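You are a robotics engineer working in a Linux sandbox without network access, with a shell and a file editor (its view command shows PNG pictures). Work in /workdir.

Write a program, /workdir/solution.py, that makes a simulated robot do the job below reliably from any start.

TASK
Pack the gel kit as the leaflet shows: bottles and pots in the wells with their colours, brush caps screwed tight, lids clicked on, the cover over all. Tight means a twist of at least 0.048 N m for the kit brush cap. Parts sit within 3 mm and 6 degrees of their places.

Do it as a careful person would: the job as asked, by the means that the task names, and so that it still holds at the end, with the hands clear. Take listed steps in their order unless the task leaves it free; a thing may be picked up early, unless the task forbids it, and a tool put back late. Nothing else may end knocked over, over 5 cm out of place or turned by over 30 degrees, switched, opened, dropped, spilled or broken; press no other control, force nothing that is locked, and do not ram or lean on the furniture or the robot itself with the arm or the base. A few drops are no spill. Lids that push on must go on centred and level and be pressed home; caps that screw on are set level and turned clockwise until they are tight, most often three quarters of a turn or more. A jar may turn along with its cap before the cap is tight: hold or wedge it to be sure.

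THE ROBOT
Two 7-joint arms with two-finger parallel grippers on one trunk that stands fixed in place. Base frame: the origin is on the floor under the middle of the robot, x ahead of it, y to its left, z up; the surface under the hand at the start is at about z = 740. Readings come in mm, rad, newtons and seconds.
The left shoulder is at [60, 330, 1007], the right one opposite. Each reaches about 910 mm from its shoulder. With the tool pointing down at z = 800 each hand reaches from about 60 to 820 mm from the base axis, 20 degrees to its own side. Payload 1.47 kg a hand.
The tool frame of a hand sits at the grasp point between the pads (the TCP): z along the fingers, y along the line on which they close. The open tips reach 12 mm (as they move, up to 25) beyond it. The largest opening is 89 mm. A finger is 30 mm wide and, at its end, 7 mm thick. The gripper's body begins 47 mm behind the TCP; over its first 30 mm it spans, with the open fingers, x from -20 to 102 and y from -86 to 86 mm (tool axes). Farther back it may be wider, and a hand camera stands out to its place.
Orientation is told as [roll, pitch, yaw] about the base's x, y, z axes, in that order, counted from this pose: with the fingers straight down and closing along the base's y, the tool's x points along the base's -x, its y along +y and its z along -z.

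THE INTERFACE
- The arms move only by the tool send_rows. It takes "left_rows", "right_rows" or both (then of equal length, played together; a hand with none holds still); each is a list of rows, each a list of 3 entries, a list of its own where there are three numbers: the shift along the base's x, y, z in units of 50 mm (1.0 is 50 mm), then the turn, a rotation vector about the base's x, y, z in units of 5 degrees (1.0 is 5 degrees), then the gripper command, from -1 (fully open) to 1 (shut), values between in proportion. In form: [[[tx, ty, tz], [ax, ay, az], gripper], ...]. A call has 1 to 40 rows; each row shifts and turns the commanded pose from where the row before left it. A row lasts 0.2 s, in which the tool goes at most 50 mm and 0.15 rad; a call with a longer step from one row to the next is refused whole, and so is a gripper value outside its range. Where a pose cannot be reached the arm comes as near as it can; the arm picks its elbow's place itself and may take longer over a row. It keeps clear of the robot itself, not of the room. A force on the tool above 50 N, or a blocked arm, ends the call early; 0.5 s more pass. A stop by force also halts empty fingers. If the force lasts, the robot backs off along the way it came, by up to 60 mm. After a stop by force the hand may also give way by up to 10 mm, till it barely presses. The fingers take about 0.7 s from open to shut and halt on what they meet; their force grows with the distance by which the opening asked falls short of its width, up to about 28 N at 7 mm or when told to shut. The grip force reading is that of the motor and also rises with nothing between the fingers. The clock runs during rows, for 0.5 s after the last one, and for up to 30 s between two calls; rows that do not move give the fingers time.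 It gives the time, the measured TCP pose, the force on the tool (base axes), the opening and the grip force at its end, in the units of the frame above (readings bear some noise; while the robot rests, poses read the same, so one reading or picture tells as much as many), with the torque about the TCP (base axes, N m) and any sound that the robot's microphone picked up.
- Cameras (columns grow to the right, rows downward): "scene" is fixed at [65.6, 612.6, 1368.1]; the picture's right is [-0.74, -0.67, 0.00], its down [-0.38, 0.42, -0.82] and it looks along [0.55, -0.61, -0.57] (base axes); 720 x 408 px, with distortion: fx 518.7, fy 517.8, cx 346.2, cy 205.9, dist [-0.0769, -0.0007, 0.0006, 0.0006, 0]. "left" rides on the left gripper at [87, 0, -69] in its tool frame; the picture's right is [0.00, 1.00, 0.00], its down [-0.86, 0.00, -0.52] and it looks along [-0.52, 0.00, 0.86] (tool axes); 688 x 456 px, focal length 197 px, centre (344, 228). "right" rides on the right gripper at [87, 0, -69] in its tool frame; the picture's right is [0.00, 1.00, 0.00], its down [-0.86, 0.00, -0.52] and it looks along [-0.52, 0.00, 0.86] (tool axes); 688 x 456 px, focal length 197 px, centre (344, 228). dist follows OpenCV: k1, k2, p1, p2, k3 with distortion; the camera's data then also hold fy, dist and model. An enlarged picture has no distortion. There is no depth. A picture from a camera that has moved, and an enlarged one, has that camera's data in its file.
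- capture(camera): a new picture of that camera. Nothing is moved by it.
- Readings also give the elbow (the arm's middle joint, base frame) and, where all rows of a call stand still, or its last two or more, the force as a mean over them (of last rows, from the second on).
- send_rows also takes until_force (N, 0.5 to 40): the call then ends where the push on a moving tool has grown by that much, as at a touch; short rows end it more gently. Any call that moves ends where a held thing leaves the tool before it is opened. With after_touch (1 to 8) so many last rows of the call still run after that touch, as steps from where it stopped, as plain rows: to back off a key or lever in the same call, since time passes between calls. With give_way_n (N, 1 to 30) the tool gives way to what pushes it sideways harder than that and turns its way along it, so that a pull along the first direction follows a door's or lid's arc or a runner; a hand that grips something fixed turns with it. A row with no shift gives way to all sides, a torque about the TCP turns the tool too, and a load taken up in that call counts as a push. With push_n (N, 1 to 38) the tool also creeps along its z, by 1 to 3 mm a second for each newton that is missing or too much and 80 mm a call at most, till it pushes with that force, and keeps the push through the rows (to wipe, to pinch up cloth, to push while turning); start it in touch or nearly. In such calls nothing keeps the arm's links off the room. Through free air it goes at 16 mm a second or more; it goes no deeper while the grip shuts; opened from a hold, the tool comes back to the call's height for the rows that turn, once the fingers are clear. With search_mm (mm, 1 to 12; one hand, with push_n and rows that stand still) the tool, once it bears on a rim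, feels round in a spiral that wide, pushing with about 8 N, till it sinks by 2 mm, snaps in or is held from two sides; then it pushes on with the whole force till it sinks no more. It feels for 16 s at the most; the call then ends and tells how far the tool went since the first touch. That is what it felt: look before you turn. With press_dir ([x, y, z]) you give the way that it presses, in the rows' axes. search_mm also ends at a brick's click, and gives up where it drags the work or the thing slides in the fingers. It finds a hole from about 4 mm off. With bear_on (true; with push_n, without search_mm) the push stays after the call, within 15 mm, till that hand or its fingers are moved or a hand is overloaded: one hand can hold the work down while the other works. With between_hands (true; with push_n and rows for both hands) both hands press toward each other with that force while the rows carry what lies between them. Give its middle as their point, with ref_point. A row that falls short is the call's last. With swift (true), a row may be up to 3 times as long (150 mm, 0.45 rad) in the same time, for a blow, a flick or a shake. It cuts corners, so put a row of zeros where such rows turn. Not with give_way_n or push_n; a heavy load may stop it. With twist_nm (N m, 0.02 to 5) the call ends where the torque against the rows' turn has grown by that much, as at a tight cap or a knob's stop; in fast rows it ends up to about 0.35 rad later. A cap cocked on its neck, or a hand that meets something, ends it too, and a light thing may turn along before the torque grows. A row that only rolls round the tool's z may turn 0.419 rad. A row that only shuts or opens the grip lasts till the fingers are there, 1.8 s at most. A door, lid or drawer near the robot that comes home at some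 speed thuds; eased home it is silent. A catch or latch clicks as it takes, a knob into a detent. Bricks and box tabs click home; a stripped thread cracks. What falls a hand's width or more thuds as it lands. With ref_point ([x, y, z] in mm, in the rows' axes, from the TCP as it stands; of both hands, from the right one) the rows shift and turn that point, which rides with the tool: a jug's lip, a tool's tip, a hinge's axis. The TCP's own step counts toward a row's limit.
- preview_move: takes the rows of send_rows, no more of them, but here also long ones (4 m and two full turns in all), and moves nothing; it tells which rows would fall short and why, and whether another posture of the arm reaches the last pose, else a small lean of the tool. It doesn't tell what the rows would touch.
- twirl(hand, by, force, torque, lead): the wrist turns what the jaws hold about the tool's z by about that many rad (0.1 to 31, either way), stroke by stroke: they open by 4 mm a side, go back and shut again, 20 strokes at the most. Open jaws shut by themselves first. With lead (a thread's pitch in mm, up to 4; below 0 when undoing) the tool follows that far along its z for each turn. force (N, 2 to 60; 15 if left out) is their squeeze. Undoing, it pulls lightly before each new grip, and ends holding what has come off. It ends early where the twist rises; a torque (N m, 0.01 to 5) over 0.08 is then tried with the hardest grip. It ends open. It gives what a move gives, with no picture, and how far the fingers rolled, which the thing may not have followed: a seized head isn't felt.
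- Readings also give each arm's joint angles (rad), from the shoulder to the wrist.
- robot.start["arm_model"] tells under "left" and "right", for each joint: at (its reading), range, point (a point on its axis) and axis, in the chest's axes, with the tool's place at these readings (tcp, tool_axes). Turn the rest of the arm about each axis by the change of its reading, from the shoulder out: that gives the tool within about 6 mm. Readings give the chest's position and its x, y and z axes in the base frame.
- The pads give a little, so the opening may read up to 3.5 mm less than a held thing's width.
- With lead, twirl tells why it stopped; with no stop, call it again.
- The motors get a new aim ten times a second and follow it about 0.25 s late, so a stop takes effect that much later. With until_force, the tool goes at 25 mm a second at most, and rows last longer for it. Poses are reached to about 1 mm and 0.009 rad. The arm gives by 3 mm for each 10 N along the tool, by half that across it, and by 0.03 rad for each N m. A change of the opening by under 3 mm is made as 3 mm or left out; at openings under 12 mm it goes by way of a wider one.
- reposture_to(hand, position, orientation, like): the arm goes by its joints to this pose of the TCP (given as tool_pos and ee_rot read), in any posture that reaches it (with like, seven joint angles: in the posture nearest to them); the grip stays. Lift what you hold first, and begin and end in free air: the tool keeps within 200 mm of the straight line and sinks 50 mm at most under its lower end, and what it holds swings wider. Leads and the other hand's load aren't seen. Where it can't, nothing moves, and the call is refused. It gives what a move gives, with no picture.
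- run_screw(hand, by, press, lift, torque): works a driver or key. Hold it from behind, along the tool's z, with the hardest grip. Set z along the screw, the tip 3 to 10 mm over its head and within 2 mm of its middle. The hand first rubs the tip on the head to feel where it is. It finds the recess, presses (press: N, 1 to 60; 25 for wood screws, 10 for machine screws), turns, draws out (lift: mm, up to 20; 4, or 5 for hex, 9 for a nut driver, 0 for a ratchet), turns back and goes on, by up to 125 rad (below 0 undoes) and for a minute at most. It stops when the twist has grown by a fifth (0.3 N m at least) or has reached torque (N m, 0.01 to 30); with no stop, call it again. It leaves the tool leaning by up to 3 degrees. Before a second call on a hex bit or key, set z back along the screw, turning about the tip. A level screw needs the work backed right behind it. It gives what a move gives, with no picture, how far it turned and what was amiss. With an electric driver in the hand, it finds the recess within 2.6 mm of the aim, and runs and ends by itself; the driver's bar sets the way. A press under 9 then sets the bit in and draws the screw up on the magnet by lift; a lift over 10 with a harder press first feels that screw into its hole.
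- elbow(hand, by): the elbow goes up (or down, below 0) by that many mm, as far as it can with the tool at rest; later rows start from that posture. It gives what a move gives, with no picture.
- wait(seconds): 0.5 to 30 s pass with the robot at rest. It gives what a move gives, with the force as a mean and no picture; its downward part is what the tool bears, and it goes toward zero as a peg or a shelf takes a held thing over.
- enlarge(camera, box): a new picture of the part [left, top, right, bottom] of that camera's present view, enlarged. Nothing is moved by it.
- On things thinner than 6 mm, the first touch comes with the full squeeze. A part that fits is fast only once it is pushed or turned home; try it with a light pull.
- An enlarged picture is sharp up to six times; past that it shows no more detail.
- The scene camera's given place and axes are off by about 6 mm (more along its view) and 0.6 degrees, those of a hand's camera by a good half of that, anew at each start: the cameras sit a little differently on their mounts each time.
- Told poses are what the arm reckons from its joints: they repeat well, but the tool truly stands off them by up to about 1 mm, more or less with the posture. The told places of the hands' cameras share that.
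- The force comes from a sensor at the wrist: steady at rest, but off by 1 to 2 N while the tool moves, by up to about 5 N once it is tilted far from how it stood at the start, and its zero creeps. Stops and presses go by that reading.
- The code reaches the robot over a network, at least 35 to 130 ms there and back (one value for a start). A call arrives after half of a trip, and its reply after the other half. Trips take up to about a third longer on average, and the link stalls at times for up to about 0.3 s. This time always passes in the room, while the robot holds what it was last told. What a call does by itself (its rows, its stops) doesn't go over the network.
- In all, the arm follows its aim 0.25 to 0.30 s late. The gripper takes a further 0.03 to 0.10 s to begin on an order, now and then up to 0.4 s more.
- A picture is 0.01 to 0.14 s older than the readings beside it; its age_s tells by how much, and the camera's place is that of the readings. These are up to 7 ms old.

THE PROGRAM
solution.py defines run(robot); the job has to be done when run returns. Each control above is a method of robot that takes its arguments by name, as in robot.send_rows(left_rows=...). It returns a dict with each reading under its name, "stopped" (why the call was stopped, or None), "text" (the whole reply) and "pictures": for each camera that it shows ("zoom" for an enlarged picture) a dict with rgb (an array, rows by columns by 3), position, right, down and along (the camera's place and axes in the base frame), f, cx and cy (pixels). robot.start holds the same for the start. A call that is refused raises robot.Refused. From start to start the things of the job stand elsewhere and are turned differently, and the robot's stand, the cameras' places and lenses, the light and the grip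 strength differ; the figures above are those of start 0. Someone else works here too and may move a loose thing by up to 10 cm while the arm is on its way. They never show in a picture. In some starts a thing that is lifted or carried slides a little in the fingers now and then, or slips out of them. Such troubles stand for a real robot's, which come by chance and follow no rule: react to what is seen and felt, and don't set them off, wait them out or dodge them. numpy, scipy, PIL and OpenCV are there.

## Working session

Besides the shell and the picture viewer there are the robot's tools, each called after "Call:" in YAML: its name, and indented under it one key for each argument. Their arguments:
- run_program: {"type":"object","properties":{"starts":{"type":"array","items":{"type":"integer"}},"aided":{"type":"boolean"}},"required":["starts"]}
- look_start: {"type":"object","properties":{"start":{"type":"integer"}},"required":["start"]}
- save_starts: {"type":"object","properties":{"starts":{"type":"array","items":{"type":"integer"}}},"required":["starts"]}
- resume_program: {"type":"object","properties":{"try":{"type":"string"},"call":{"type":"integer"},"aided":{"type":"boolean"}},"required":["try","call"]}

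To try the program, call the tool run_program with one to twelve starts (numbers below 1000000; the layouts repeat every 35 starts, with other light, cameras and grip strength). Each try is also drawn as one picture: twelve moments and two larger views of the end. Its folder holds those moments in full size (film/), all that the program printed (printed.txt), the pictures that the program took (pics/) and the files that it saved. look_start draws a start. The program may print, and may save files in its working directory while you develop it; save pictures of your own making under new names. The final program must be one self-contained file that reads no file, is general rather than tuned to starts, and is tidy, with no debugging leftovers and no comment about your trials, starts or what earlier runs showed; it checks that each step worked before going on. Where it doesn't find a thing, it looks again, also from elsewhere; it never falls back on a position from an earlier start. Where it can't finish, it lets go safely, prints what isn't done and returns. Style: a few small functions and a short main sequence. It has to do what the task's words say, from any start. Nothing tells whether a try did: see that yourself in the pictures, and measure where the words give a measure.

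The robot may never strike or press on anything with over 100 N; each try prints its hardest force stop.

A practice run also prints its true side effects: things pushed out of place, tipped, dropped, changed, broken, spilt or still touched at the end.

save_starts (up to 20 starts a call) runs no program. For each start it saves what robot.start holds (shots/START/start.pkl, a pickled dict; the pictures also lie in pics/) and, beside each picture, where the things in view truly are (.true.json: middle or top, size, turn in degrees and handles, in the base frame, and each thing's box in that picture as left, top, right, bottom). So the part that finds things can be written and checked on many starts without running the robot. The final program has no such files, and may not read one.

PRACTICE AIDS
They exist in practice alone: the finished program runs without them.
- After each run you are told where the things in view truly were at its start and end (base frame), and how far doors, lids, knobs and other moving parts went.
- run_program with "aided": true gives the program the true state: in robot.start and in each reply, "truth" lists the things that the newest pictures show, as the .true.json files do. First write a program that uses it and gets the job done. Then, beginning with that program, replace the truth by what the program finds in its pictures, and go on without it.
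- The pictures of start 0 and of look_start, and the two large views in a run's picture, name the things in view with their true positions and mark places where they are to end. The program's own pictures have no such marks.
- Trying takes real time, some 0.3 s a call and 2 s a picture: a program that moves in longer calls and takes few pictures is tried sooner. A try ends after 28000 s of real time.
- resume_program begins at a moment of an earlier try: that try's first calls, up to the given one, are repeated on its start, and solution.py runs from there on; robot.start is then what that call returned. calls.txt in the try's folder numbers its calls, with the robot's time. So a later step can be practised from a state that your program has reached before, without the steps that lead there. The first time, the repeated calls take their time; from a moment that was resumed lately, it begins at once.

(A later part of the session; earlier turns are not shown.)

```bash
cd /workdir; cat src/d_hands.py src/e_routes.py
```

```text
# ---------------------------------------------------------------- the hands

DOWN = pose(pitch=180)
MOUNT = pose((86.62, 0, -69.97), pitch=-31.1) @ pose(yaw=90)
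WIDE_OPEN = 88.7
HOME_JOINTS = [-0.45, -1.07, -0.15, 2.75, 0.0, 1.13, -0.5]
UPPER_ARM, FOREARM, WRIST_OFFSET, WRIST_HEIGHT = 297.7, 351.1, 76, 247
HAND_BODY = [Prism(50, 86, 5, -80, -47), Prism(86, 96, 30, -220, -77), Prism(34, 56, 3, -128, -62, centre=(-41, 0)),
             Prism(49, 40, 3, -103, -52, centre=(86.5, 0)), Prism(90, 40, 3, -135, -80, centre=(65, 0)),
             cylinder(242, -295, -200)]


def tool_pose(at, pitch, yaw):
    """The hand pointing down; a positive pitch lifts the camera's side."""
    return pose(at, 0, pitch, yaw) @ DOWN


def fingertip(opening):
    """How far the tips stand beyond the TCP."""
    return np.sqrt(55 ** 2 - (opening / 2 - 9) ** 2) - 29.6


@lru_cache(None)
def fingers(opening):
    """The pads, the fingers behind them and their links."""
    tip, inner = fingertip(opening), min(opening, 34) / 2
    parts = [(30, opening / 2, opening / 2 + 7.5, tip - 20, tip), (30, opening / 2, opening / 2 + 14, tip - 48, tip - 20),
             (24, inner, opening / 2 + 42, -100, tip - 48)]
    return [Prism(width, far - near, 0, back, front, centre=(0, side * (near + far) / 2))
            for width, near, far, back, front in parts for side in (1, -1)]


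class Hand:
    """One arm with its gripper and camera.

    The load is the thing it holds, the hold that thing's pose in the tool frame. The bias brings the arm's
    readings in line with its camera's told places, and the offset brings both in line with the other arm.
    """

    def __init__(self, robot, side):
        self.robot, self.side, self.sign = robot, side, 1 if side == "left" else -1
        self.shoulder = np.array([60, 330 * self.sign, 1007.0])
        self.home = tool_pose((300, 450 * self.sign, 1020), 20, 180)
        self.opening, self.heard = WIDE_OPEN, ""
        self.load, self.hold = None, None
        self.mount_error, self.offset, self.bias = np.eye(4), np.zeros(3), np.zeros(3)
        self.white, self.awkward = (0, 0), []
        self.read(robot.start)
        self.mount = self.told_mount(told_camera(robot.start["pictures"][side]))

    def told_mount(self, camera):
        """The camera's told pose in the tool frame; it may stand ahead of the usual one along its view."""
        ahead = (camera - self.pose @ MOUNT)[2, 3] / camera[2, 2]
        return MOUNT @ pose((0, 0, ahead if ahead > 0.8 else 0))

    def read(self, reply):
        told = {name: reply[f"{self.side}_{name}"] for name in ("tool_pos", "ee_rot", "finger_gap", "joint angles")}
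        self.pose = pose(told["tool_pos"] + self.offset + self.bias, *np.degrees(told["ee_rot"])) @ DOWN
        self.gap, self.joints = told["finger_gap"], np.array(told["joint angles"])
        self.force, self.torque = (np.array(reply[f"{self.side}_{name}"]) for name in ("force", "torque"))
        self.heard += "".join(line for line in reply.get("text", "").splitlines() if line.startswith("heard"))

    def bearing(self, point):
        return heading((point - self.shoulder).T)

    def angles(self, tool):
        """Roll, pitch and yaw, the yaw on the turn of the wrist that has the camera pointing away from the shoulder."""
        x, y, z = (tool[..., 2, :3] * [-1, 1, -1]).T
        bearing = self.bearing(tool[..., :3, 3])
        return heading((z, y)), heading((np.hypot(y, z), -x)), bearing + (heading(-tool[..., :3, 0].T) - bearing) % 360

    def wrist(self, tool):
        """The wrist's place, counted from the shoulder."""
        along = tool[..., :3, 2]
        back = tool[..., :3, 3] - WRIST_HEIGHT * along - self.shoulder
        across = back - (back * along).sum(-1, keepdims=True) * along
        return back - WRIST_OFFSET * across / (norm(across, axis=-1, keepdims=True) + 1e-6)

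    def slack(self, tool):
        """How much farther the arm could stretch."""
        return UPPER_ARM + FOREARM - norm(self.wrist(tool), axis=-1)

    def bend(self, tool):
        """From 0 to 1, how far the tool is from the forearm's line and from the side where the wrist flips over."""
        wrist, (x, y, z) = self.wrist(tool).T, tool[..., :3, 2].T
        span, yaw = norm(wrist, axis=0), np.radians(heading(wrist))
        at_wrist = np.arccos(np.clip((FOREARM ** 2 + span ** 2 - UPPER_ARM ** 2) / (2 * FOREARM * span), -1, 1))
        droop = at_wrist - np.arcsin(wrist[2] / span) + np.radians(13)
        ahead, aside = x * np.cos(yaw) + y * np.sin(yaw), y * np.cos(yaw) - x * np.sin(yaw)
        return np.hypot(aside, np.minimum(ahead * np.sin(droop) + z * np.cos(droop), 0))

    def strain(self, tool):
        """How uneasy a pose, or each of a stack of poses, is for this arm; infinite where it can't be taken."""
        roll, pitch, yaw = self.angles(tool)
        place, slack = tool[..., :3, 3], self.slack(tool)
        twist = yaw - self.bearing(place) - 180
        possible = (8 < slack) & (slack < 480) & (abs(twist) < 145) & (abs(roll) < 15) & (-42 < pitch) & (pitch < 72)
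        across = -place[..., 1] * self.sign
        tight = [(slack - 380) / 30, (35 - slack) / 15, across / 120, (across - 190) / 20, (0.45 - self.bend(tool)) * 7]
        failed = sum((norm(place - other[:3, 3], axis=-1) < 90) & (norm((tool - other)[..., :3, :3], axis=(-2, -1)) < 0.6)
                     for other in self.awkward)
        ease = (twist / 100) ** 4 + abs(twist) / 200 + abs(pitch) / 20 + np.maximum(tight, 0).sum(0) + 3 * failed
        return ease + np.where(possible, 0, np.inf)

    def drawn_in(self, tool):
        """The pose brought toward the shoulder as far as the arm's reach demands."""
        inward = (self.shoulder - tool[:3, 3]) * [1, 1, 0]
        for _ in range(5):
            tool = shifted(tool, inward / norm(inward) * max(7 - self.slack(tool), 0))
        return tool

    def path(self, *stops):
        """Poses close enough for rows, from the first stop through the others."""
        marks = [np.r_[tool[:3, 3], self.angles(tool)] for tool in stops]
        poses = [stops[0]]
        for start, end in zip(marks, marks[1:]):
            count = int(max(norm((end - start)[:3]) / 28, norm((end - start)[3:]) / 7)) + 1
            poses += [pose(mark[:3], *mark[3:]) @ DOWN for mark in np.linspace(start, end, count + 1)[1:]]
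        return poses

    def rows(self, path):
        steps = [difference(start, end) for start, end in zip(path, path[1:])]
        return {f"{self.side}_rows": [[(by / 50).tolist(), (turn / 5).tolist(), float(1 - 2 * self.opening / WIDE_OPEN)]
                                      for by, turn in steps]}

    def can_follow(self, path):
        sparse = path[:-1:len(path) // 40 + 1] + path[-1:]
        return "fall short" not in self.robot.preview_move(**self.rows(sparse))["text"]

    def follow(self, path, **guard):
        """Moves along the path; tells whether it got to the end without being stopped."""
        for start in range(0, len(path) - 1, 40):
            reply = self.robot.send_rows(**self.rows(path[start:start + 41]), **guard)
            self.read(reply)
            if self.load and self.gap < self.opening + 1.2:
                self.load = None
                raise Setback("the part slipped out of the fingers")
            if reply["stopped"]:
                return False
        return True

    def go(self, *stops):
        if not self.follow(self.path(self.pose, *stops)):
            raise Setback("the hand was stopped on its way")

    def lower(self, by, step=2.0, force=3.0):
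        """Goes straight down until it touches something; tells whether it did."""
        return not self.follow([raised(self.pose, -depth) for depth in spaced(0, max(by, 0), step)], until_force=force)

    def push(self, rest, step):
        """Goes down by a small step, yielding to what pushes sideways. Gives the upward force beyond the one at rest."""
        x, y, _ = self.force - rest
        self.follow([self.pose, shifted(self.pose, (0.22 * x, 0.22 * y, -step))])
        return self.force[2] - rest[2]

    def grip(self, opening):
        self.load, self.opening = None, float(np.clip(opening, 0, WIDE_OPEN))
        self.follow([self.pose] * 2)

    def unwind(self):
        """Rolls the wrist away from its stop."""
        way = np.sign(self.robot.start["arm_model"][self.side]["axis"][6][2])
        self.follow([self.pose @ pose(yaw=yaw) for yaw in np.linspace(0, 0.8 * way * np.degrees(self.joints[6]), 21)])

    def view(self, target, half):
        """An enlarged picture that reaches about that far above and below the target."""
        whole = self.robot.start["pictures"][self.side]
        size = np.array(whole["rgb"].shape[1::-1])
        x, y, depth = apply(inv(self.pose @ self.mount @ self.mount_error), target)
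        reach = np.clip(half * whole["f"] / max(depth, 20), size[1] / 12, size[1] / 2) * size / size[1]
        middle = np.clip(np.array([x, y]) / max(depth, 20) * whole["f"] + size / 2, reach, size - reach)
        box = [int(edge) for edge in np.rint(np.r_[middle - reach, middle + reach])]
        picture = self.robot.enlarge(camera=self.side, box=box)["pictures"]["zoom"]
        view = View(picture, self.offset, self.mount_error, self.white)
        self.bias += 0.4 * difference(self.pose, view.told @ inv(self.mount))[0]
        self.pose = view.told @ inv(self.mount)
        view.solids = [(self.pose, piece) for piece in fingers(round(self.gap))]
        return view


# ---------------------------------------------------------------- getting about

CRUISE = TABLE + 110
MARGIN = 2.0


class Bench:
    """The hands and all that is known to stand on the table."""

    def __init__(self, robot):
        self.hands = [Hand(robot, "left"), Hand(robot, "right")]
        self.tray, self.leaflet = Thing(TRAY, "ivory"), Thing(LEAFLET, "paper")
        self.parts, self.done, self.screwed, self.sweeps = [], [], Counter(), 0
        self.area = None

    def things(self, *others):
        """All whose place is known, apart from the given ones."""
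        return [thing for thing in [self.tray, self.leaflet, *self.parts] if thing.pose is not None and thing not in others]

    def obstacles(self, *others):
        return np.vstack([np.zeros((0, 3))] + [apply(thing.pose, thing.kind.skin) for thing in self.things(*others)])

    def move_tray(self, to):
        for part in self.parts:
            if part.seat:
                part.pose = to @ inv(self.tray.pose) @ part.pose
        self.tray.pose = to

    def floor(self, point):
        """The height of the tray's top or of the table at that place."""
        level = apply(inv(self.tray.pose), point) * [1, 1, 0] + TRAY.pieces[0].middle
        return TABLE + TRAY_TOP * (TRAY.pieces[0].distance(level) < 0)


def clearance(obstacles, frame, pieces):
    """The least distance from the pieces, set in that frame, to the obstacles and the table."""
    near = apply(inv(frame), obstacles[norm(obstacles - frame[:3, 3], axis=1) < 340])
    return min(min(piece.distance(near).min(initial=99), apply(frame, piece.corners)[:, 2].min() - TABLE + 1)
               for piece in pieces)


def hand_clearance(obstacles, tool, opening):
    return clearance(obstacles, tool, fingers(round(opening)) + HAND_BODY)


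def route(bench, hand, goal):
    """A free path to the goal: up, across and down again, drawn back toward the robot where need be."""
    obstacles = bench.obstacles(hand.load)
    carried = hand.load.kind.pieces + hand.load.kind.unseen if hand.load else []
    hanging = norm(apply(hand.hold, hand.load.kind.skin)[:, 2:], axis=1).max() if hand.load else 30

    def room(tool):
        return min([hand_clearance(obstacles, tool, hand.gap)] + [clearance(obstacles, tool @ hand.hold, [piece]) for piece in carried])

    least = min(8, room(hand.pose) - 1, room(goal) - 1)
    for back, higher in product((0, 100, 200), (0, 60, 140)):
        tops = [raised(tool, max(CRUISE + hanging + higher - tool[2, 3], 0)) for tool in (hand.pose, goal)]
        detour = [shifted(top, (-np.clip(top[0, 3] - 300, 0, back), 0, 0)) for top in tops if back]
        path = [hand.pose] + [hand.drawn_in(tool) for tool in hand.path(hand.pose, tops[0], *detour, tops[1], goal)[1:-1]] + [goal]
        if all(room(tool) > least for tool in path):
            return path
    raise Setback("there is no free way for the hand")


def park(bench, hand):
    """Takes the empty hand to its home at the side, and sets the arm's joints right if they have wandered."""
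    if norm(hand.pose - hand.home) > 10:
        hand.follow(route(bench, hand, hand.home))
    if abs(hand.joints - HOME_JOINTS).max() > 1.1:
        with suppress(hand.robot.Refused):
            hand.read(hand.robot.reposture_to(hand=hand.side, position=hand.home[:3, 3].tolist(), like=HOME_JOINTS,
                                              orientation=[0, np.radians(20), np.pi]))


def travel(bench, hand, goal, *onward):
    """Takes the hand to the goal, if it can go on from there through the other poses. The other hand stands aside."""
    park(bench, bench.hands[hand is bench.hands[0]])
    later = [hand.drawn_in(tool) for tool in hand.path(goal, *onward)[1:]]
    path = route(bench, hand, goal)
    reachable = hand.can_follow(path + later)
    if not reachable and not hand.load:
        park(bench, hand)
        path = route(bench, hand, goal)
        reachable = hand.can_follow(path + later)
    if not (reachable and hand.follow(path) and norm(hand.pose - goal) < 6):
        hand.awkward += [goal, *onward[-1:]]
        raise Setback("the arm can't get there")


def easiest(bench, options, opening):
    """Of the options (hand, tool pose, cost), the easiest one that has room: (hand, tool pose)."""
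    obstacles = bench.obstacles()
    for cost, hand, tool in sorted(((cost + hand.strain(tool), hand, tool) for hand, tool, cost in options), key=first):
        if cost < np.inf and hand_clearance(obstacles, tool, opening) > MARGIN:
            return hand, tool
    raise Setback("no hand has room there")


def look(bench, hands, target, eyes, half, twist=0):
    """A picture of the target, from the easiest of the eyes (counted from the target) or from as near to one as can be."""
    def options():
        for hand, eye, back, pitch, turn in product(hands, eyes, range(0, 300, 60), range(0, 51, 10), range(-90, 91, 30)):
            bearing = hand.bearing(target)
            tool = tool_pose((0, 0, 0), pitch, bearing + 180 + turn)
            tool[:3, 3] = target + eye - back * pose(yaw=bearing)[:3, 0] - apply(tool, MOUNT[:3, 3])
            x, y, depth = apply(inv(tool @ MOUNT), target)
            askew = np.hypot(heading((depth, x)) / 2, heading((depth, y)) + 16) / max(35 - heading((depth, half)), 6)
            if askew < 1.7:
                yield hand, tool, 1.5 * askew ** 2 + back / 25 + abs(turn - twist) / 30

    hand, tool = easiest(bench, options(), WIDE_OPEN)
    travel(bench, hand, tool)
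    if hand.opening < WIDE_OPEN:
        hand.grip(WIDE_OPEN)
    return hand.view(target, half)
```

```bash
cd /workdir; cat src/f_find.py src/g_plan.py
```

```text
# ---------------------------------------------------------------- finding things

def find_tray(bench, hand):
    """Looks over the table from several places until the tray shows, and notes its rough pose."""
    for ahead, aside in product((580, 460, 700), (0, 200, -200)):
        score, place = spot_tray(look(bench, [hand], np.array([ahead, aside, TABLE]), [(-60, 40 * hand.sign, 460)], 260))
        if score > 0.35:
            return bench.move_tray(place)
    raise Setback("the tray is nowhere to be seen")


def find_leaflet(bench, views):
    """The leaflet stands behind the tray and is the one tall thing that the hands have to keep off."""
    guesses = [bench.tray.pose @ pose((220, 0, 0), yaw=yaw) @ LEAFLET.stances[0][0] for yaw in range(-15, 16, 3)]
    place = search(views, bench.leaflet, guesses, 160, 10)[1]
    bench.leaflet.pose = adjust(views, LEAFLET, place, (20, 20, 0, 0, 0, 3), 12)[1]


def calibrate(bench, hand):
    """Learns how the camera sits on its mount from pictures of the tray, and gives the tray's pose as this arm has it.

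    The unknowns are the tray's shift and yaw, the camera's shift and turn, and the arm's own error in each picture.
    """
    tray, middle = bench.tray.pose, bench.tray.middle
    views = [look(bench, [hand], middle, [apply(pose(yaw=hand.bearing(middle) + twist), (out, 0, up))], 100, twist)
             for twist, out, up in ((-90, 125, 195), (-45, 0, 240), (0, 125, 195), (45, 0, 240), (90, 125, 195))]

    def place(view, values):
        camera = shifted(view.told, values[10:].reshape(-1, 3)[views.index(view)]) @ pose(values[4:7], *values[7:10])
        return view.camera @ inv(camera) @ tray @ pose(values[:3], yaw=values[3])

    values, share = refine(views, TRAY, place, (15, 15, 0.5, 3) + (3, 3, 6, 0.25, 0.25, 0.25) + (0.5,) * 15, 30)
    if share < 0.6:
        raise Setback("the tray's pictures don't agree")
    strip = apply(place(views[1], values), grid([-33], spaced(-85, 85, 5), [TRAY_TOP]))
    hand.white = [np.median(sample(tint, views[1].pixels(strip) / 2)) for tint in views[1].tint()[:2]]
    hand.mount_error = pose(values[4:7], *values[7:10])
    return tray @ pose((*values[:2], 0), yaw=values[3])


def align_hands(bench):
    """Calibrates both cameras, and corrects the arms' readings so that they agree on where the tray stands."""
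    trays = []
    for hand in bench.hands:
        find_tray(bench, hand)
        trays.append(calibrate(bench, hand))
    bench.move_tray(moved(trays[0], *np.divide(difference(*trays), 2)))
    for hand, tray in zip(bench.hands, trays):
        hand.offset += difference(tray, bench.tray.pose)[0].clip(-2, 2)


def fit(views, thing, guess, reach, solids):
    """Refines the pose of a thing that rests at a known height, which several pictures may see a little off: (merit, pose)."""
    share, place = adjust(views, thing.kind, guess, (3, 3, 0.5 * (len(views) > 1), 0, 0, 8), reach, solids)
    height = place[2, 3] - guess[2, 3]
    return share * search(views, thing, [place], 1, 1, solids)[0] / (1 + (height / 5) ** 4), raised(place, -height)


def turned(thing, yaws):
    centre = pose(thing.middle)
    return [centre @ pose(yaw=yaw) @ inv(centre) @ thing.pose for yaw in yaws]


def refind(views, thing, yaws, reach, step, solids=()):
    """The best fit of the thing where it was last seen, close by or within the reach: (merit, pose)."""
    nearby = [search(views, thing, turned(thing, yaws), *scope, solids)[1] for scope in ((reach / 5, step / 2), (reach, step))]
    return max((fit(views, thing, guess, step + 1, solids) for guess in (thing.pose, *nearby)), key=first)


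def could_lie(bench, views, place, floor):
    """Whether that place is on the given floor, off the leaflet and in view."""
    off_leaflet = LEAFLET.pieces[0].distance(apply(inv(bench.leaflet.pose), place))
    return (150 < place[0] < 1000 and abs(place[1]) < 700 and bench.floor(place) == floor and off_leaflet > 20
            and any(view.shows(place[None], solids_of(bench.things()))[0] for view in views))


def sightings(bench, views, thing, upset):
    """Every place where the pictures may show such a thing: (merit, thing). An upset one may lie any way up, or in a seat."""
    kind, solids, step = thing.kind, solids_of(bench.things()), max(2.5, thing.kind.size / 20)
    ways = product(enumerate(kind.stances), (TABLE, TABLE + TRAY_TOP)) if upset else [((0, kind.stances[0]), TABLE)]
    for (rank, (stance, span)), floor in ways:
        middle = apply(stance, kind.pieces[0].middle)
        places = (place for place in blobs(views, thing, floor + middle[2]) if could_lie(bench, views, place, floor))
        for place in islice(places, 14 if floor == TABLE else 4):
            near = [view for view in views if view.shows(place[None])[0]]
            guesses = [pose(place, yaw=yaw) @ pose(-middle) @ stance
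                       for yaw in np.arange(0, max(span, 1), np.clip(300 / kind.size, 5, 15))]
            rough = search(near, thing, guesses, max(5 * step, kind.size / 2), step, solids)[1]
            merit, found = fit(near, thing, rough, 1.2 * step, solids)
            yield merit * (0.85 if rank else 1), Thing(kind, thing.colour, found)
    for seat in SEATS if upset else ():
        if seat.kind is kind and seat not in bench.done:
            merit, found = fit(views, thing, bench.tray.pose @ seat.pose, 2, solids)
            yield merit, Thing(kind, thing.colour, found)


def overlap(one, other):
    """Whether two things would stand in each other. One that sits on its mate does so by right."""
    if {one.kind, other.kind} in MATES and abs(one.middle[2] - other.middle[2]) > 7.5:
        return False
    return norm(one.middle - other.middle) < 0.6 * min(one.kind.size, other.kind.size) or any(
        b.kind.pieces[0].distance(apply(inv(b.pose) @ a.pose, a.kind.skin)).min() < -min(0.95 * b.kind.pieces[0].half.min(), 4)
        for a, b in ((one, other), (other, one)))


def missing(bench):
    """How many things of each kind and colour are not known yet."""
    return Counter([seat.sort for seat in SEATS] + FIXTURES) - Counter(part.sort for part in bench.parts)


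def is_free(bench, thing):
    return not any(overlap(thing, part) for part in bench.parts)


def identify(bench, found, least):
    """Adds the best set of sightings that don't overlap to the known parts."""
    for merit, thing in sorted(found, key=first, reverse=True):
        if merit > least and missing(bench)[thing.sort] and is_free(bench, thing):
            bench.parts.append(thing)


def sweep(bench):
    """Pictures of the whole table, from other places each time."""
    views, shift = [], 45 * np.array([np.sin(2 * bench.sweeps), np.sin(5 * bench.sweeps), 0])
    bench.sweeps += 1
    for hand in bench.hands:
        for ahead, aside in ((-150, 110), (20, 110), (190, 110), (190, 370), (20, 370), (-150, 370)):
            target = bench.tray.pose[:3, 3] + [ahead, aside * hand.sign, 0] + shift
            views.append(look(bench, [hand], target, [(0, 0, 420)], 190))
    return views


def first_survey(bench):
    """Finds the things as they were laid out."""
    views = sweep(bench)
    find_leaflet(bench, views)
    overlook_wells(bench, views)
    identify(bench, [found for sort in missing(bench) for found in sightings(bench, views, Thing(*sort), False)], 0.12)
    if len(bench.parts) < 10:
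        raise Setback("most of the kit is missing")
    bench.area = np.sort([part.middle[:2] for part in bench.parts], 0)[[1, -2]].T


def could_lean(bench, kind, where):
    """Whether a thing in that pose is near the table or the tray without standing in either."""
    skin = apply(inv(bench.tray.pose) @ where, kind.skin)
    walled_in = (TRAY.pieces[0].distance(skin) < -3) & np.all([well.distance(skin) > 3 for well in WELLS], 0)
    return -3 < skin[:, 2].min() < TRAY_TOP + 25 and not walled_in.any()


def tumbled(bench, views, thing):
    """Fits of a thing that may lean on something or sit in a well: (merit, thing)."""
    kind, solids = thing.kind, solids_of(bench.things())
    spins = [0] if len(kind.twins) > 8 else range(0, 180 if kind is BOARD else 90, 30)
    rough = [search(views, thing, [pose(thing.middle, 0, tilt, yaw) @ pose(-kind.pieces[0].middle, yaw=spin) for spin in spins],
                    10, 2, solids, np.eye(3)) for tilt, yaw in grid(range(0, 181, 20), range(0, 360, 20))]
    for _, place in sorted((found for found in rough if could_lean(bench, kind, found[1])), key=first)[-15:]:
        guesses = [moved(place, (0, 0, 0), turn) for turn in grid(*[(-8, 0, 8)] * 3)]
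        place = search(views, thing, guesses, 3, 1, solids, np.eye(3))[1]
        share, place = adjust(views, kind, place, (2, 2, 2, 6, 6, 6), 2, solids)
        if could_lean(bench, kind, place):
            yield 0.7 * share * search(views, thing, [place], 1, 1, solids)[0], replace(thing, pose=place)


def unevenness(view, lid):
    """How much the brightness varies over the lid's upper side: a closed top is even, a hollow has shadows."""
    spots = np.vstack([ring(2 * radius, 2 * radius, radius, 5.5) for radius in (6.1, 9, 12)]) + lid.middle
    return np.ptp(np.percentile(np.log(sample(view.image, view.pixels(spots)).mean(2) + 4), [10, 90]))


def overlook_wells(bench, views):
    """The rims of the wells look much like the parts that belong there."""
    for view in views:
        view.overlook([apply(bench.tray.pose, hole) for hole in HOLES])


def inspect(bench, thing):
    """Looks closely from both long sides at a thing that may lie any way up: (merit, thing)."""
    length = thing.pose[:3, thing.kind.pieces[0].half.argmax()]
    frame = pose(yaw=heading(length) if len(thing.kind.twins) < 8 or thing.kind is CAP else 0)
    views = [look(bench, bench.hands, thing.middle, apply(frame, grid((-70, 0, 70), [side], [200])), thing.kind.size + 35)
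             for side in (95, -95)]
    overlook_wells(bench, views)
    return best_sighting(bench, views, thing)


def best_sighting(bench, views, thing):
    """What close pictures tell of the thing's pose: (merit, thing). A lid's outline doesn't tell which side is up."""
    def best(found):
        return max([(0, thing)] + [(merit, other) for merit, other in found
                                   if norm(other.middle - thing.middle) < 30 and is_free(bench, other)], key=first)

    resting = best(sightings(bench, views, thing, True))
    merit, thing = best([resting, *(tumbled(bench, views, resting[1]) if thing.kind.grips and resting[0] < 0.2 else ())])
    if thing.kind is LID and abs(thing.pose[2, 2]) > 0.8:
        if (np.mean([unevenness(view, thing) for view in views]) > 0.35) == (thing.pose[2, 2] > 0):
            thing.pose = thing.pose @ inverted(11)
    return merit, thing


def recover(bench, views, sort, least):
    """Looks closely at the likeliest places of a missing thing, and adds what it finds to the known parts."""
    tried, found = [], []
    for merit, thing in sorted(sightings(bench, views, Thing(*sort), True), key=first, reverse=True):
        if len(tried) < 3 and merit > least / 3 and is_free(bench, thing) and all(norm(thing.middle - at) > 25 for at in tried):
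            tried.append(thing.middle)
            with suppress(Setback):
                merit, thing = inspect(bench, thing)
            found.append((merit, thing))
            identify(bench, found, 0.15)
            if not missing(bench)[sort]:
                return
    identify(bench, found, least)


def survey(bench, seat):
    """Looks over the table again, keeps what is still in place and searches for the rest, above all the seat's part."""
    for least in (0.12, 0.09, 0.06):
        views = sweep(bench)
        bench.move_tray(refind(views, bench.tray, range(-30, 31, 5), 110, 5)[1])
        overlook_wells(bench, views)
        doubted = [part for part in bench.parts if part.seat not in bench.done]
        bench.parts = [part for part in bench.parts if part.seat in bench.done]
        solids = solids_of(bench.things())
        for part in doubted:
            merit, place = fit(views, part, part.pose, 2.5, solids)
            if norm(place - part.pose) < 6:
                identify(bench, [(merit, part)], 0.1)
        for sort in missing(bench):
            recover(bench, views, sort, least)
        if any(part.sort == seat.sort and part.seat not in bench.done for part in bench.parts):
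            return


def confirm(bench, view, thing, reach=12):
    """Makes sure by a close picture that the thing is about where it was thought to be, and notes its exact pose."""
    solids = solids_of(bench.things(thing))
    round_upright = len(thing.kind.twins) > 8 and abs(thing.pose[2, 2]) > 0.99
    merit, place = refind([view], thing, [0] if round_upright else (0, -7, 7), reach, 1.5, solids)
    thing.pose = place
    if merit < 0.1 or thing.kind is CAP and fit([view], thing, turned(thing, [180])[0], 2, solids)[0] > 1.2 * merit:
        raise Setback("a part is not where it was seen")


def label_signs(view, bottle, solids):
    """For each side of the bottle, how much of its colour is missing at the label's height; nan where it can't be seen."""
    def colourfulness(points):
        return norm([np.median(sample(tint, view.pixels(points) / 2)) - white for tint, white in zip(view.tint(), view.white)])

    signs = np.full(4, np.nan)
    for side, turn in enumerate(turns(4)):
        face = bottle.pose @ turn
        towards = apply(inv(face), view.eye) - [-13, 0, 19]
        label, glass = (apply(face, grid([-13], spaced(-7, 7, 1), spaced(low, high, 1))) for low, high in ((16, 22), (5, 10)))
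        if -towards[0] / norm(towards) > 0.2 and view.shows(np.vstack([label, glass]), solids).mean() > 0.8:
            signs[side] = 1 - colourfulness(label) / colourfulness(glass)
    return signs


def find_label(bench, bottle):
    """Looks at the bottle's corners until the label shows or three sides are bare; turns its pose so the label is at -x."""
    signs = np.full(4, np.nan)
    for _ in range(4):
        unknown = np.isnan(signs)
        corners = [side for side in range(4) if unknown[side] or unknown[(side + 1) % 4]]
        eyes = [(bottle.pose @ turns(4)[side])[:3, :3] @ [-85, -85, 200] for side in corners]
        view = look(bench, bench.hands, bottle.middle, eyes, 45)
        confirm(bench, view, bottle)
        signs = np.fmax(signs, label_signs(view, bottle, solids_of(bench.things(bottle))))
        if (signs > 0.4).any() or np.isnan(signs).sum() <= 1:
            bottle.pose, bottle.label_known = bottle.pose @ turns(4)[np.nan_to_num(signs, nan=0.4).argmax()], True
            return


# ---------------------------------------------------------------- planning

PITCHES = (-35, -30, -20, -10, 0, 10, 20, 30, 35, 40, 45, 50, 55, 60)
PAD_SPOTS = grid(np.arange(-14, 15, 2), [0], np.arange(-14, 22))


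@dataclass(eq=False)
class Plan:
    """A way to move a part: the grasp in the part's frame, the part's pose in the shut hand, and where it goes."""
    cost: float
    hand: Hand = None
    part: Thing = None
    grip: Grip = None
    grasp: np.ndarray = None
    hold: np.ndarray = None
    opening: float = 0.0
    seat: Seat = None
    goal: np.ndarray = None


def price(plan):
    return plan.cost


def hover(kind):
    """How far above its place a part is approached from."""
    return 100 if kind is COVER else 55


def pad_cover(grip, where, tool):
    """For each spot of the pads that could lie on the grip's middle, the share of the grip that the pads then cover."""
    zone = grid(*[np.linspace(-1, 1, 9 if half > 3 else 3) if half else [0] for half in grip.half])
    weights = 1 - (zone ** 2).sum(1) / 5
    x, _, z = ((zone * grip.half) @ where[:3, :3].T @ tool[:3, :3]).T
    across, _, deep = PAD_SPOTS.T
    covered = (abs(x + across[:, None]) < 14.5) & (abs(deep[:, None] - z - 18) < 17.5)
    share = covered @ weights / weights.sum() - 0.003 * abs(across) - 0.002 * abs(deep - 10)
    return share * (across * grip.aside >= grip.aside ** 2)


def keeps_off(bench, kind, grip, places, tools):
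    """For each pose and each spot of the pads, whether the fingertips stay clear of what the part stands on."""
    middles, ups = tools[:, :3, 3], tools[:, 2, :3]
    floors = np.maximum(bench.floor(middles), kind.foot(places) + grip.ledge)
    return ups @ (PAD_SPOTS * [-1, 0, 1]).T > (floors + grip.margin + 15 * abs(ups[:, 0]) - middles[:, 2])[:, None]


def proposals(bench, part, goals, choices):
    """Plans that the arms can reach, for goals (seat, pose, cost) and the chosen grips; room is not yet asked for."""
    kind, back = part.kind, inv(part.pose)
    places, extras = (np.array([goal[column] for goal in goals]) for column in (1, 2))
    for grip in [grip for grip in choices if abs(part.pose[2, :3] @ grip.axis) < 0.15]:
        axis, middle = part.pose[:3, :3] @ grip.axis, apply(part.pose, grip.middle)
        for pitch in PITCHES:
            level = tool_pose(middle, pitch, heading(axis) - 90)
            aligned = moved(level, (0, 0, 0), np.degrees(np.cross(level[:3, 1], axis)))
            placed = places @ back @ aligned
            able = np.flatnonzero((placed[:, 2, 2] < -0.3) & (abs(placed[:, 2, 1]) < 0.2))
            merits = (pad_cover(grip, part.pose, aligned) * keeps_off(bench, kind, grip, part.pose[None], aligned[None])
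                      * keeps_off(bench, kind, grip, places[able], placed[able]))
            spots = np.tile(pose(), (len(able), 1, 1))
            spots[:, :3, 3] = PAD_SPOTS[merits.argmax(1)] * [-1, 0, 1] - [0, 0, fingertip(grip.width)]
            costs = extras[able] + grip.cost + np.where(merits.max(1) > 0.15, 3 * (1 - merits.max(1)), np.inf)
            holds = inv(back @ aligned @ spots)
            for hand, skew in product(bench.hands, grip.skews if len(able) else ()):
                grasps = moved(aligned, (0, 0, 0), (0, 0, skew)) @ spots
                totals = costs + abs(skew) / 4 + sum(hand.strain(raised(tools, hover(kind)))
                                                     for tools in (grasps, placed[able] @ spots))
                opening = min(grip.width + grip.spare + 1.1 * abs(skew), WIDE_OPEN)
                yield from (Plan(totals[row], hand, part, grip, back @ grasps[row], holds[row], opening, *goals[able[row]][:2])
                            for row in np.flatnonzero(totals < np.inf))


def released(grip):
    return min(grip.width + 9, WIDE_OPEN)


def leaving(seat, goal, hold):
    """The tool's poses from setting a part down to letting it go."""
    return [goal @ pose((0, 0, -by)) @ inv(hold) for by in spaced(0, seat.drag, 10)]


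def best_plan(bench, part, goals, ignore=None, choices=None):
    """The cheapest plan that has room at both ends; its cost is infinite if there is none."""
    obstacles, best, known = bench.obstacles(part, ignore), Plan(np.inf), {}

    def crowding(tool, opening):
        key = tool.round(1).tobytes(), opening
        if key not in known:
            room = hand_clearance(obstacles, tool, opening)
            known[key] = max(8 - room, 0) / 3 if room > MARGIN else np.inf
        return known[key]

    for plan in sorted(proposals(bench, part, goals, choices or part.kind.grips) if goals else (), key=price):
        if plan.cost >= best.cost:
            break
        plan.cost += crowding(part.pose @ plan.grasp, plan.opening)
        if plan.cost < best.cost:
            plan.cost += max(crowding(tool, released(plan.grip)) for tool in leaving(plan.seat, plan.goal, plan.hold))
            best = min(best, plan, key=price)
    return best


def seat_goals(bench, seats, cost=0):
    return [(seat, bench.tray.pose @ seat.pose @ twin, cost) for seat in seats for twin in seat.kind.twins]


def free_spots(bench, part, count=4):
    """Clear places within the area that the things were laid out in, near the robot, where the part can be set down."""
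    obstacles, size = bench.obstacles(part)[:, :2], norm(part.kind.skin[:, :2], axis=1).max()

    def drawback(spot):
        room = norm(obstacles - spot, axis=1).min() - size
        return norm((spot - [450, 0]) * [1, 0.4]) + 4 * max(75 - room, 0) if room > 30 else np.inf

    chosen, spots = [], grid(*(spaced(low + size, high, 25) for low, high in bench.area))
    for cost, *spot in sorted((drawback(spot), *spot) for spot in spots):
        if cost < np.inf and len(chosen) < count and all(norm(other - spot) > 90 for other in chosen):
            chosen.append(np.array(spot))
    return chosen


def rests(bench, part):
    """Ways to set the part down, as seats; one list for each free spot."""
    stances = [(stance, span) for stance, span in part.kind.stances if part.kind.foot(stance) < 1]
    places = [pose(yaw=yaw) @ pose(apply(stance, part.kind.pieces[0].middle) * [-1, -1, 0]) @ stance
              for stance, span in stances for yaw in range(0, 360 if span else 1, 30)]
    return [[Seat("", part.kind, part.colour, inv(bench.tray.pose) @ pose((*spot, TABLE)) @ place, depth=0,
                  drag=20 if part.kind is LID and abs(place[2, 2]) < 0.5 else 0) for place in places]
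            for spot in free_spots(bench, part)]


def direct_plan(bench, part, seat, ignore=None):
    """The best plan straight to the seat. A leaning part, or a bottle whose label has not been seen, has none."""
    if 0.05 < abs(part.pose[2, 2]) < 0.998 or part.kind is BOTTLE and not part.label_known:
        return Plan(np.inf)
    return best_plan(bench, part, seat_goals(bench, [seat]), ignore)


def detours(bench, part, seat):
    """Goals on free spots, each with the cost of going on from there to the seat in one move or in two."""
    goals = []
    for spot in rests(bench, part):
        there = {rest: replace(part, pose=bench.tray.pose @ rest.pose) for rest in spot}
        onward = {rest: 20 if part.kind is BOTTLE and not part.label_known and rest.pose[2, 2] > 0.9
                  else direct_plan(bench, there[rest], seat, part).cost + 2 for rest in spot}
        near = [goal for rest in spot if onward[rest] < np.inf for goal in seat_goals(bench, [rest], onward[rest])]
        goals += near + [goal for rest in spot if onward[rest] == np.inf
                         for goal in seat_goals(bench, [rest], best_plan(bench, there[rest], near, part).cost + 8)]
    return goals


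def makeshifts(kind):
    """Grips for tight places: by the ends, with the pads' edges and with the fingers barely open."""
    low, high = kind.skin[:, 2].min(), kind.skin[:, 2].max()
    ends = [Grip(np.array([0, 0, side]), high - low, (0, 0, (low + high) / 2), (3, 3, 0), 3, give=7) for side in (1, -1)]
    return [replace(grip, aside=aside, spare=spare, cost=grip.cost + abs(aside) / 4 + (12 - spare) / 3)
            for grip, aside, spare in product(kind.grips + ends, (0, -10, 10), (12, 5))]


def shift_plan(bench, part, ignore=None):
    """The cheapest plan that gets the part to a free spot, any way up."""
    goals = seat_goals(bench, chain(*rests(bench, part)[:2]))
    plan = best_plan(bench, part, goals, ignore)
    return plan if plan.hand else best_plan(bench, part, goals, ignore, makeshifts(part.kind))


def ways_out(bench, part):
    """Plans for a part that is hemmed in: to get it out, or else a loose neighbour that is in the way."""
    yield shift_plan(bench, part)
    loose = [other for other in bench.parts if other is not part and other.kind.grips and not other.seat]
    for other in sorted(loose, key=lambda other: norm(other.middle - part.middle) - other.kind.size)[:3]:
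        if shift_plan(bench, part, other).hand:
            yield shift_plan(bench, other)


def gets_shut_in(bench, part):
    """Whether the parts that go into the tray before this one would keep the hands from it."""
    turn = max(index for index, seat in enumerate(SEATS) if seat.sort == part.sort)
    later = copy(bench)
    later.parts = [seat.filled(bench.tray) for seat in SEATS[:turn]] + [other for other in bench.parts if other.sort in FIXTURES]
    return not best_plan(later, part, seat_goals(bench, chain(*rests(bench, part)[:1]))).hand


def precautions(bench):
    """Plans that bring forward, while the tray is still empty, what could not be reached later."""
    for part in bench.parts if not bench.done else ():
        if part.kind in (CAP, POT, LID, BLOCK) and gets_shut_in(bench, part):
            yield shift_plan(bench, part)


def plan_for(bench, parts, seat):
    """The best plan that takes one of the parts to the seat or, failing that, prepares for it."""
    plans = [Plan(np.inf)] + [direct_plan(bench, part, seat) for part in parts]
    if parts and min(plans, key=price).cost > 14:
        goals = detours(bench, parts[0], seat)
        plans += [best_plan(bench, part, goals) for part in parts]
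    for plan in chain(precautions(bench), [min(plans, key=price)], *(ways_out(bench, part) for part in parts)):
        if plan.hand:
            return plan
    raise Setback("no part for it is in sight and in reach")
```

```bash
cd /workdir; cat src/h_job.py
```

```text
# ---------------------------------------------------------------- handling

TIGHT = 0.065
THREAD_PITCH = 2.5
WELL_TWIST = 4.5
NUDGES = [(0, 0), (1, 0), (-1, 0), (0, 1), (0, -1), (2, 0), (-2, 0), (1, 1), (-1, -1), (1, -1), (-1, 1),
          (3, 0), (-3, 0), (0, 2), (0, -2), (4, 0), (-4, 0), (5, 0), (-5, 0), (6, 0), (-6, 0)]
STANDOFF = 7


def pick(bench, plan):
    hand, part, lift = plan.hand, plan.part, hover(plan.part.kind)
    grasp, placed = part.pose @ plan.grasp, plan.goal @ inv(plan.hold)
    travel(bench, hand, raised(grasp, lift), grasp, raised(grasp, 110), raised(placed, 110), placed)
    hand.grip(plan.opening)
    confirm(bench, hand.view(part.middle, part.kind.size + 22), part)
    grasp = part.pose @ plan.grasp
    if hand_clearance(bench.obstacles(part), grasp, plan.opening) < 1:
        raise Setback("there is no room for the fingers")
    hand.go(raised(grasp, lift))
    if hand.lower(lift, step=4):
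        hand.awkward.append(grasp)
        raise Setback("the fingers met something")
    hand.grip(plan.grip.width - 8)
    if not -plan.grip.give < hand.gap - plan.grip.width < 2:
        raise Setback("the fingers did not close on the part")
    hand.load, hand.hold = part, plan.hold
    hand.go(raised(hand.pose, lift))


def check_hold(hand, view):
    """Measures how far the part has slid in the fingers, across the line of sight. The soft block shows squashed."""
    part, tool = hand.load, hand.pose
    squash = tool @ np.diag([1, hand.gap / 24 if part.kind is BLOCK else 1, 1, 1])
    x, _, z = apply(hand.hold, part.kind.pieces[0].middle) - MOUNT[:3, 3]
    axes, expected = (tool @ pose(pitch=heading((z, x))))[:3, :3], squash @ hand.hold
    kept, slid = (adjust([view], part.kind, guess, (1.5, 1, 0.1, 0.3, 0.7, 0.3), 1.2, axes=axes)
                  for guess in (expected, search([view], part, [expected], 7, 0.5, plane=axes.T[:1])[1]))
    by, turn = difference(expected, (slid if slid[0] > kept[0] + 0.12 else kept)[1])
    part.pose = moved(tool @ hand.hold, by, turn)
    hand.hold = inv(tool) @ part.pose
    return abs(by @ axes[:, 0])


def check_tray(bench, view, solids):
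    """Follows small moves of the tray. Gives its pose as this picture has it, height included."""
    share, place = adjust([view], TRAY, bench.tray.pose, (3, 3, 0.7, 0.1, 0.1, 0.7), 4, solids)
    if share < 0.4:
        raise Setback("the tray is not where it was seen")
    bench.move_tray(pose((*place[:2, 3], TABLE), yaw=heading(place[:, 0])))
    return place


def best_twin(bench, hand, seat, grip):
    """The seat's pose, in the tray's frame, that is easiest to reach with the part as it is held."""
    obstacles = bench.obstacles(hand.load)

    def cost(twin):
        tools = leaving(seat, bench.tray.pose @ seat.pose @ twin, hand.hold)
        strain = hand.strain(raised(tools[0], hover(seat.kind)))
        room = min(hand_clearance(obstacles, tool, released(grip)) for tool in tools) if strain < np.inf else 0
        return strain + max(8 - room, 0) / 3 if room > 0.5 else np.inf

    least, twin = min(((cost(twin), twin) for twin in seat.kind.twins), key=first)
    if least == np.inf:
        raise Setback("the part can't be put there as it is held")
    return seat.pose @ twin


def line_up(bench, hand, seat, goal):
    """Brings the held part close above its seat, by pictures that show both."""
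    for _ in range(4):
        view = hand.view((hand.pose @ hand.hold)[:3, 3] if seat.kind is not COVER else hand.pose[:3, 3], 55)
        if check_hold(hand, view) > 2 and seat in CAP_SEATS + LID_SEATS:
            raise Slide("the part has slid in the fingers")
        tray = check_tray(bench, view, solids_of(bench.things(bench.tray))) if seat.depth else bench.tray.pose
        aim = raised(tray @ goal @ inv(hand.hold), seat.depth + STANDOFF)
        by, turn = difference(hand.load.pose, aim @ hand.hold)
        hand.go(aim)
        if norm(by[:2]) < 0.8 and norm(turn) < 1 and abs(by[2]) < 3 or not seat.depth:
            return


def sink(hand, lowest):
    """Lowers the part until it bears firmly, easing it past bevels and walls that rub. Gives the hand's height then."""
    rest = hand.force
    for _ in range(6):
        if not hand.lower(hand.pose[2, 3] - lowest, step=1.2, force=2):
            raise Setback("the part found nothing to rest on")
        if any(hand.push(rest, 0.8) > 4 for _ in range(7)):
            break
    return hand.pose[2, 3]


def insert(hand, seat):
    """Lowers the part into its seat. Where it stops short, tries to the side, most of all the way it can slide in the fingers."""
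    top, seated = hand.pose, hand.pose[2, 3] - seat.depth - STANDOFF
    sideways = 1.2 * pose(yaw=hand.angles(top)[2])[:3, :2]
    for nudge in NUDGES if seat.depth else NUDGES[:1]:
        if any(nudge):
            below = max(top[2, 3] - hand.pose[2, 3] - 7, 0) if norm(nudge) < 2.5 else 0
            hand.go(raised(hand.pose, top[2, 3] - below - hand.pose[2, 3]), shifted(raised(top, -below), sideways @ nudge))
        short = sink(hand, seated - 10) - seated
        if short < seat.play:
            return
        if short > seat.depth + 4.5:
            break
    raise Setback("the part does not go in")


def topple(hand, drag):
    """Drags a lid's edge over the table until it tilts in the fingers; let go, it falls on its open side."""
    way, hand.load = hand.load.pose[:3, 2] * [-1, -1, 0], None
    hand.follow([hand.pose] + [shifted(hand.pose, way * by - [0, 0, 2]) for by in spaced(0, drag, 2.3)])


def put(bench, hand, seat, grip):
    """Sets the held part into a seat or on a free spot, lets go and checks that it stays there."""
    part, goal = hand.load, best_twin(bench, hand, seat, grip)
    placed = bench.tray.pose @ goal @ inv(hand.hold)
    travel(bench, hand, raised(placed, seat.depth + 18), placed)
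    line_up(bench, hand, seat, goal)
    insert(hand, seat)
    if seat.drag:
        topple(hand, seat.drag)
    hand.grip(released(grip))
    part.pose = bench.tray.pose @ goal
    hand.go(raised(hand.pose, hover(part.kind)))
    if seat.drag:
        raise Setback("the lid was turned over and has to be found again")
    if seat not in CAP_SEATS + LID_SEATS:
        confirm(bench, hand.view(part.middle, part.kind.size + 22), part, 3 if seat.depth else 8)
    if seat.depth and norm(part.pose - bench.tray.pose @ goal) > 4:
        raise Setback("the part does not sit in its place")
    part.seat, bench.screwed[seat] = seat if seat.depth else None, 0


def best_arc(bench, cap, opening):
    """The hand and the clockwise stroke, as tool poses, that turn the cap best."""
    top, obstacles = apply(cap.pose, (0, 0, 41)), bench.obstacles(cap)
    best = np.inf, None, None
    for hand, pitch, half in product(bench.hands, range(0, 31, 5), (90, 60, 40, 25)):
        arc = [tool_pose(top, pitch, hand.bearing(top) + 180 + twist) for twist in spaced(-half, half, 5)[::-1]]
        cost = max(hand.strain(raised(tool, 25)) for tool in arc) + pitch / 5 + 90 / half
        if cost < best[0] and all(hand_clearance(obstacles, tool, opening) > MARGIN for tool in arc[::4]):
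            best = cost, hand, arc
    if best[0] == np.inf:
        raise Setback("no hand can turn the cap")
    return best[1:]


def is_tight(hand, rest):
    """Twists on in small steps and tells whether the cap withstands a tight cap's torque with the hand at rest."""
    for _ in range(6):
        twisted = moved(hand.pose, (0, 0, 0), (0, 0, -3))
        hand.follow([hand.pose, twisted, twisted, twisted])
        if hand.torque[2] - rest > TIGHT:
            return True
    return False


def reach_for(bench, hand, tool, opening):
    """Takes the hand to that pose over the tray, from above and after a last look at the tray."""
    travel(bench, hand, raised(tool, 35), tool)
    hand.grip(opening)
    before = bench.tray.pose
    check_tray(bench, hand.view(tool[:3, 3] - [0, 0, 50], 70), solids_of(bench.things(bench.tray)))
    hand.go(raised(bench.tray.pose @ inv(before) @ tool, 35))
    if hand.lower(35, step=4):
        raise Setback("the fingers met something")


def screw(bench, cap):
    """Turns the cap clockwise, stroke by stroke, and tells whether it got tight. A cocked cap is set on anew."""
    opening = 29
    hand, arc = best_arc(bench, cap, opening)
    reach_for(bench, hand, arc[0], opening)
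    start, stroke = hand.pose, [raised(tool, -THREAD_PITCH * 5 * step / 360) for step, tool in enumerate(arc)]
    tight = False
    for _ in range(1200 // (5 * len(arc))):
        hand.grip(9)
        if not 13 < hand.gap < 19:
            raise Setback("the cap is not between the fingers")
        rest = hand.torque[2]
        stuck = not hand.follow(stroke, twist_nm=TIGHT) and is_tight(hand, rest)
        angle = bench.screwed[cap.seat] + hand.angles(start)[2] - hand.angles(hand.pose)[2]
        tight = stuck and angle > 150
        if tight:
            hand.follow([hand.pose, moved(hand.pose, (0, 0, 0), (0, 0, WELL_TWIST))])
            break
        if stuck:
            hand.go(start, raised(start, 6))
            hand.lower(7)
        else:
            bench.screwed[cap.seat] = angle
        hand.grip(opening)
        hand.go(start)
    hand.grip(opening)
    hand.follow(hand.path(hand.pose, raised(hand.pose, 40)))
    return tight


def press(bench, lid):
    """Presses on the middle of the lid with the fingertips, and tells whether it snapped home."""
    top, opening = apply(lid.pose, (0, 0, 11)), 14

    def options():
        for hand, pitch, twist in product(bench.hands, range(0, 31, 5), range(-90, 91, 30)):
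            tips = tool_pose(top, pitch, hand.bearing(top) + 180 + twist)
            yield hand, raised(tips @ pose((15 * (pitch > 0), 0, -fingertip(opening))), 10), pitch / 3

    hand, tool = easiest(bench, options(), opening)
    reach_for(bench, hand, tool, opening)
    hand.heard, rest = "", hand.force
    on_neck = hand.lower(14) and tool[2, 3] - hand.pose[2, 3] > 5.5
    for _ in range(30 if on_neck else 0):
        if hand.push(rest, 2) > 44 or "snap" in hand.heard:
            break
    hand.follow(hand.path(hand.pose, raised(tool, 40)))
    return "snap" in hand.heard


# ---------------------------------------------------------------- the job

def deliver(bench, seat):
    """Takes a fitting part to the seat, or to a free spot if it needs another grasp. One lying on the tray comes first."""
    parts = [part for part in bench.parts if part.sort == seat.sort and not part.seat]
    parts = [part for part in parts if bench.floor(part.middle) > TABLE] or parts
    if seat.kind is BOTTLE and parts and parts[0].pose[2, 2] > 0.9 and not parts[0].label_known:
        find_label(bench, parts[0])
    carry(bench, plan_for(bench, parts, seat))


def carry(bench, plan):
    """Carries out a plan. If that fails, the part is set down, or else counts as lost."""
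    try:
        pick(bench, plan)
        put(bench, plan.hand, plan.seat, plan.grip)
    except Setback as setback:
        if not set_down(bench, plan):
            bench.parts.remove(plan.part)
        elif isinstance(setback, Slide):
            return print(f"Set down to be taken anew: {setback}")
        raise


def set_down(bench, plan):
    """Sets a part that is still held on a free spot of the table; tells whether it stands there."""
    for rest in chain(*rests(bench, plan.part)):
        if plan.hand.load:
            with suppress(Setback):
                put(bench, plan.hand, rest, plan.grip)
                return True
    return False


def clear_hands(bench):
    """Lets go of everything, with a held part resting on what is below it, and parks the hands."""
    for hand in bench.hands:
        with suppress(Setback):
            if hand.load:
                hand.lower(hand.pose[2, 3] - TABLE, step=3)
        if hand.gap < WIDE_OPEN - 10:
            hand.grip(hand.gap + 8)
        hand.load = None
        with suppress(Setback):
            park(bench, hand)


def get_ready(bench):
    """Finds the tray, calibrates both cameras on it and finds the parts."""
    for hand in bench.hands:
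        hand.unwind()
        park(bench, hand)
    for _ in range(4):
        try:
            align_hands(bench)
            return first_survey(bench)
        except Setback as setback:
            print(f"Looking again: {setback}")
    raise Setback("the table can't be made out")


def fasten(bench, part):
    """Screws a cap tight or clicks a lid on. One that does not take counts as lost, to be found and set on anew."""
    if part.kind in (CAP, LID) and not (screw if part.kind is CAP else press)(bench, part):
        bench.parts.remove(part)
        raise Setback("it did not take")


def pack(bench, seat):
    """Fills the seat and fastens its part. After a setback it looks over the table anew and tries again."""
    unsure = bool(set(missing(bench)) - set(FIXTURES)) and not bench.done
    for _ in range(20):
        try:
            if unsure:
                clear_hands(bench)
                survey(bench, seat)
            unsure, seated = False, [part for part in bench.parts if part.seat is seat]
            if seated:
                fasten(bench, seated[0])
                return bench.done.append(seat)
            deliver(bench, seat)
        except Setback as setback:
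            print(f"{seat.name}: {setback}")
            unsure = True
    raise Setback("too many setbacks")


def run(robot):
    bench = Bench(robot)
    try:
        get_ready(bench)
        for seat in SEATS:
            pack(bench, seat)
    except (Setback, robot.Refused) as reason:
        print(f"Gave up: {reason}")
    clear_hands(bench)
    undone = [seat.name for seat in SEATS if seat not in bench.done]
    print("Not done: " + ", ".join(undone) if undone else "The kit is packed.")
```

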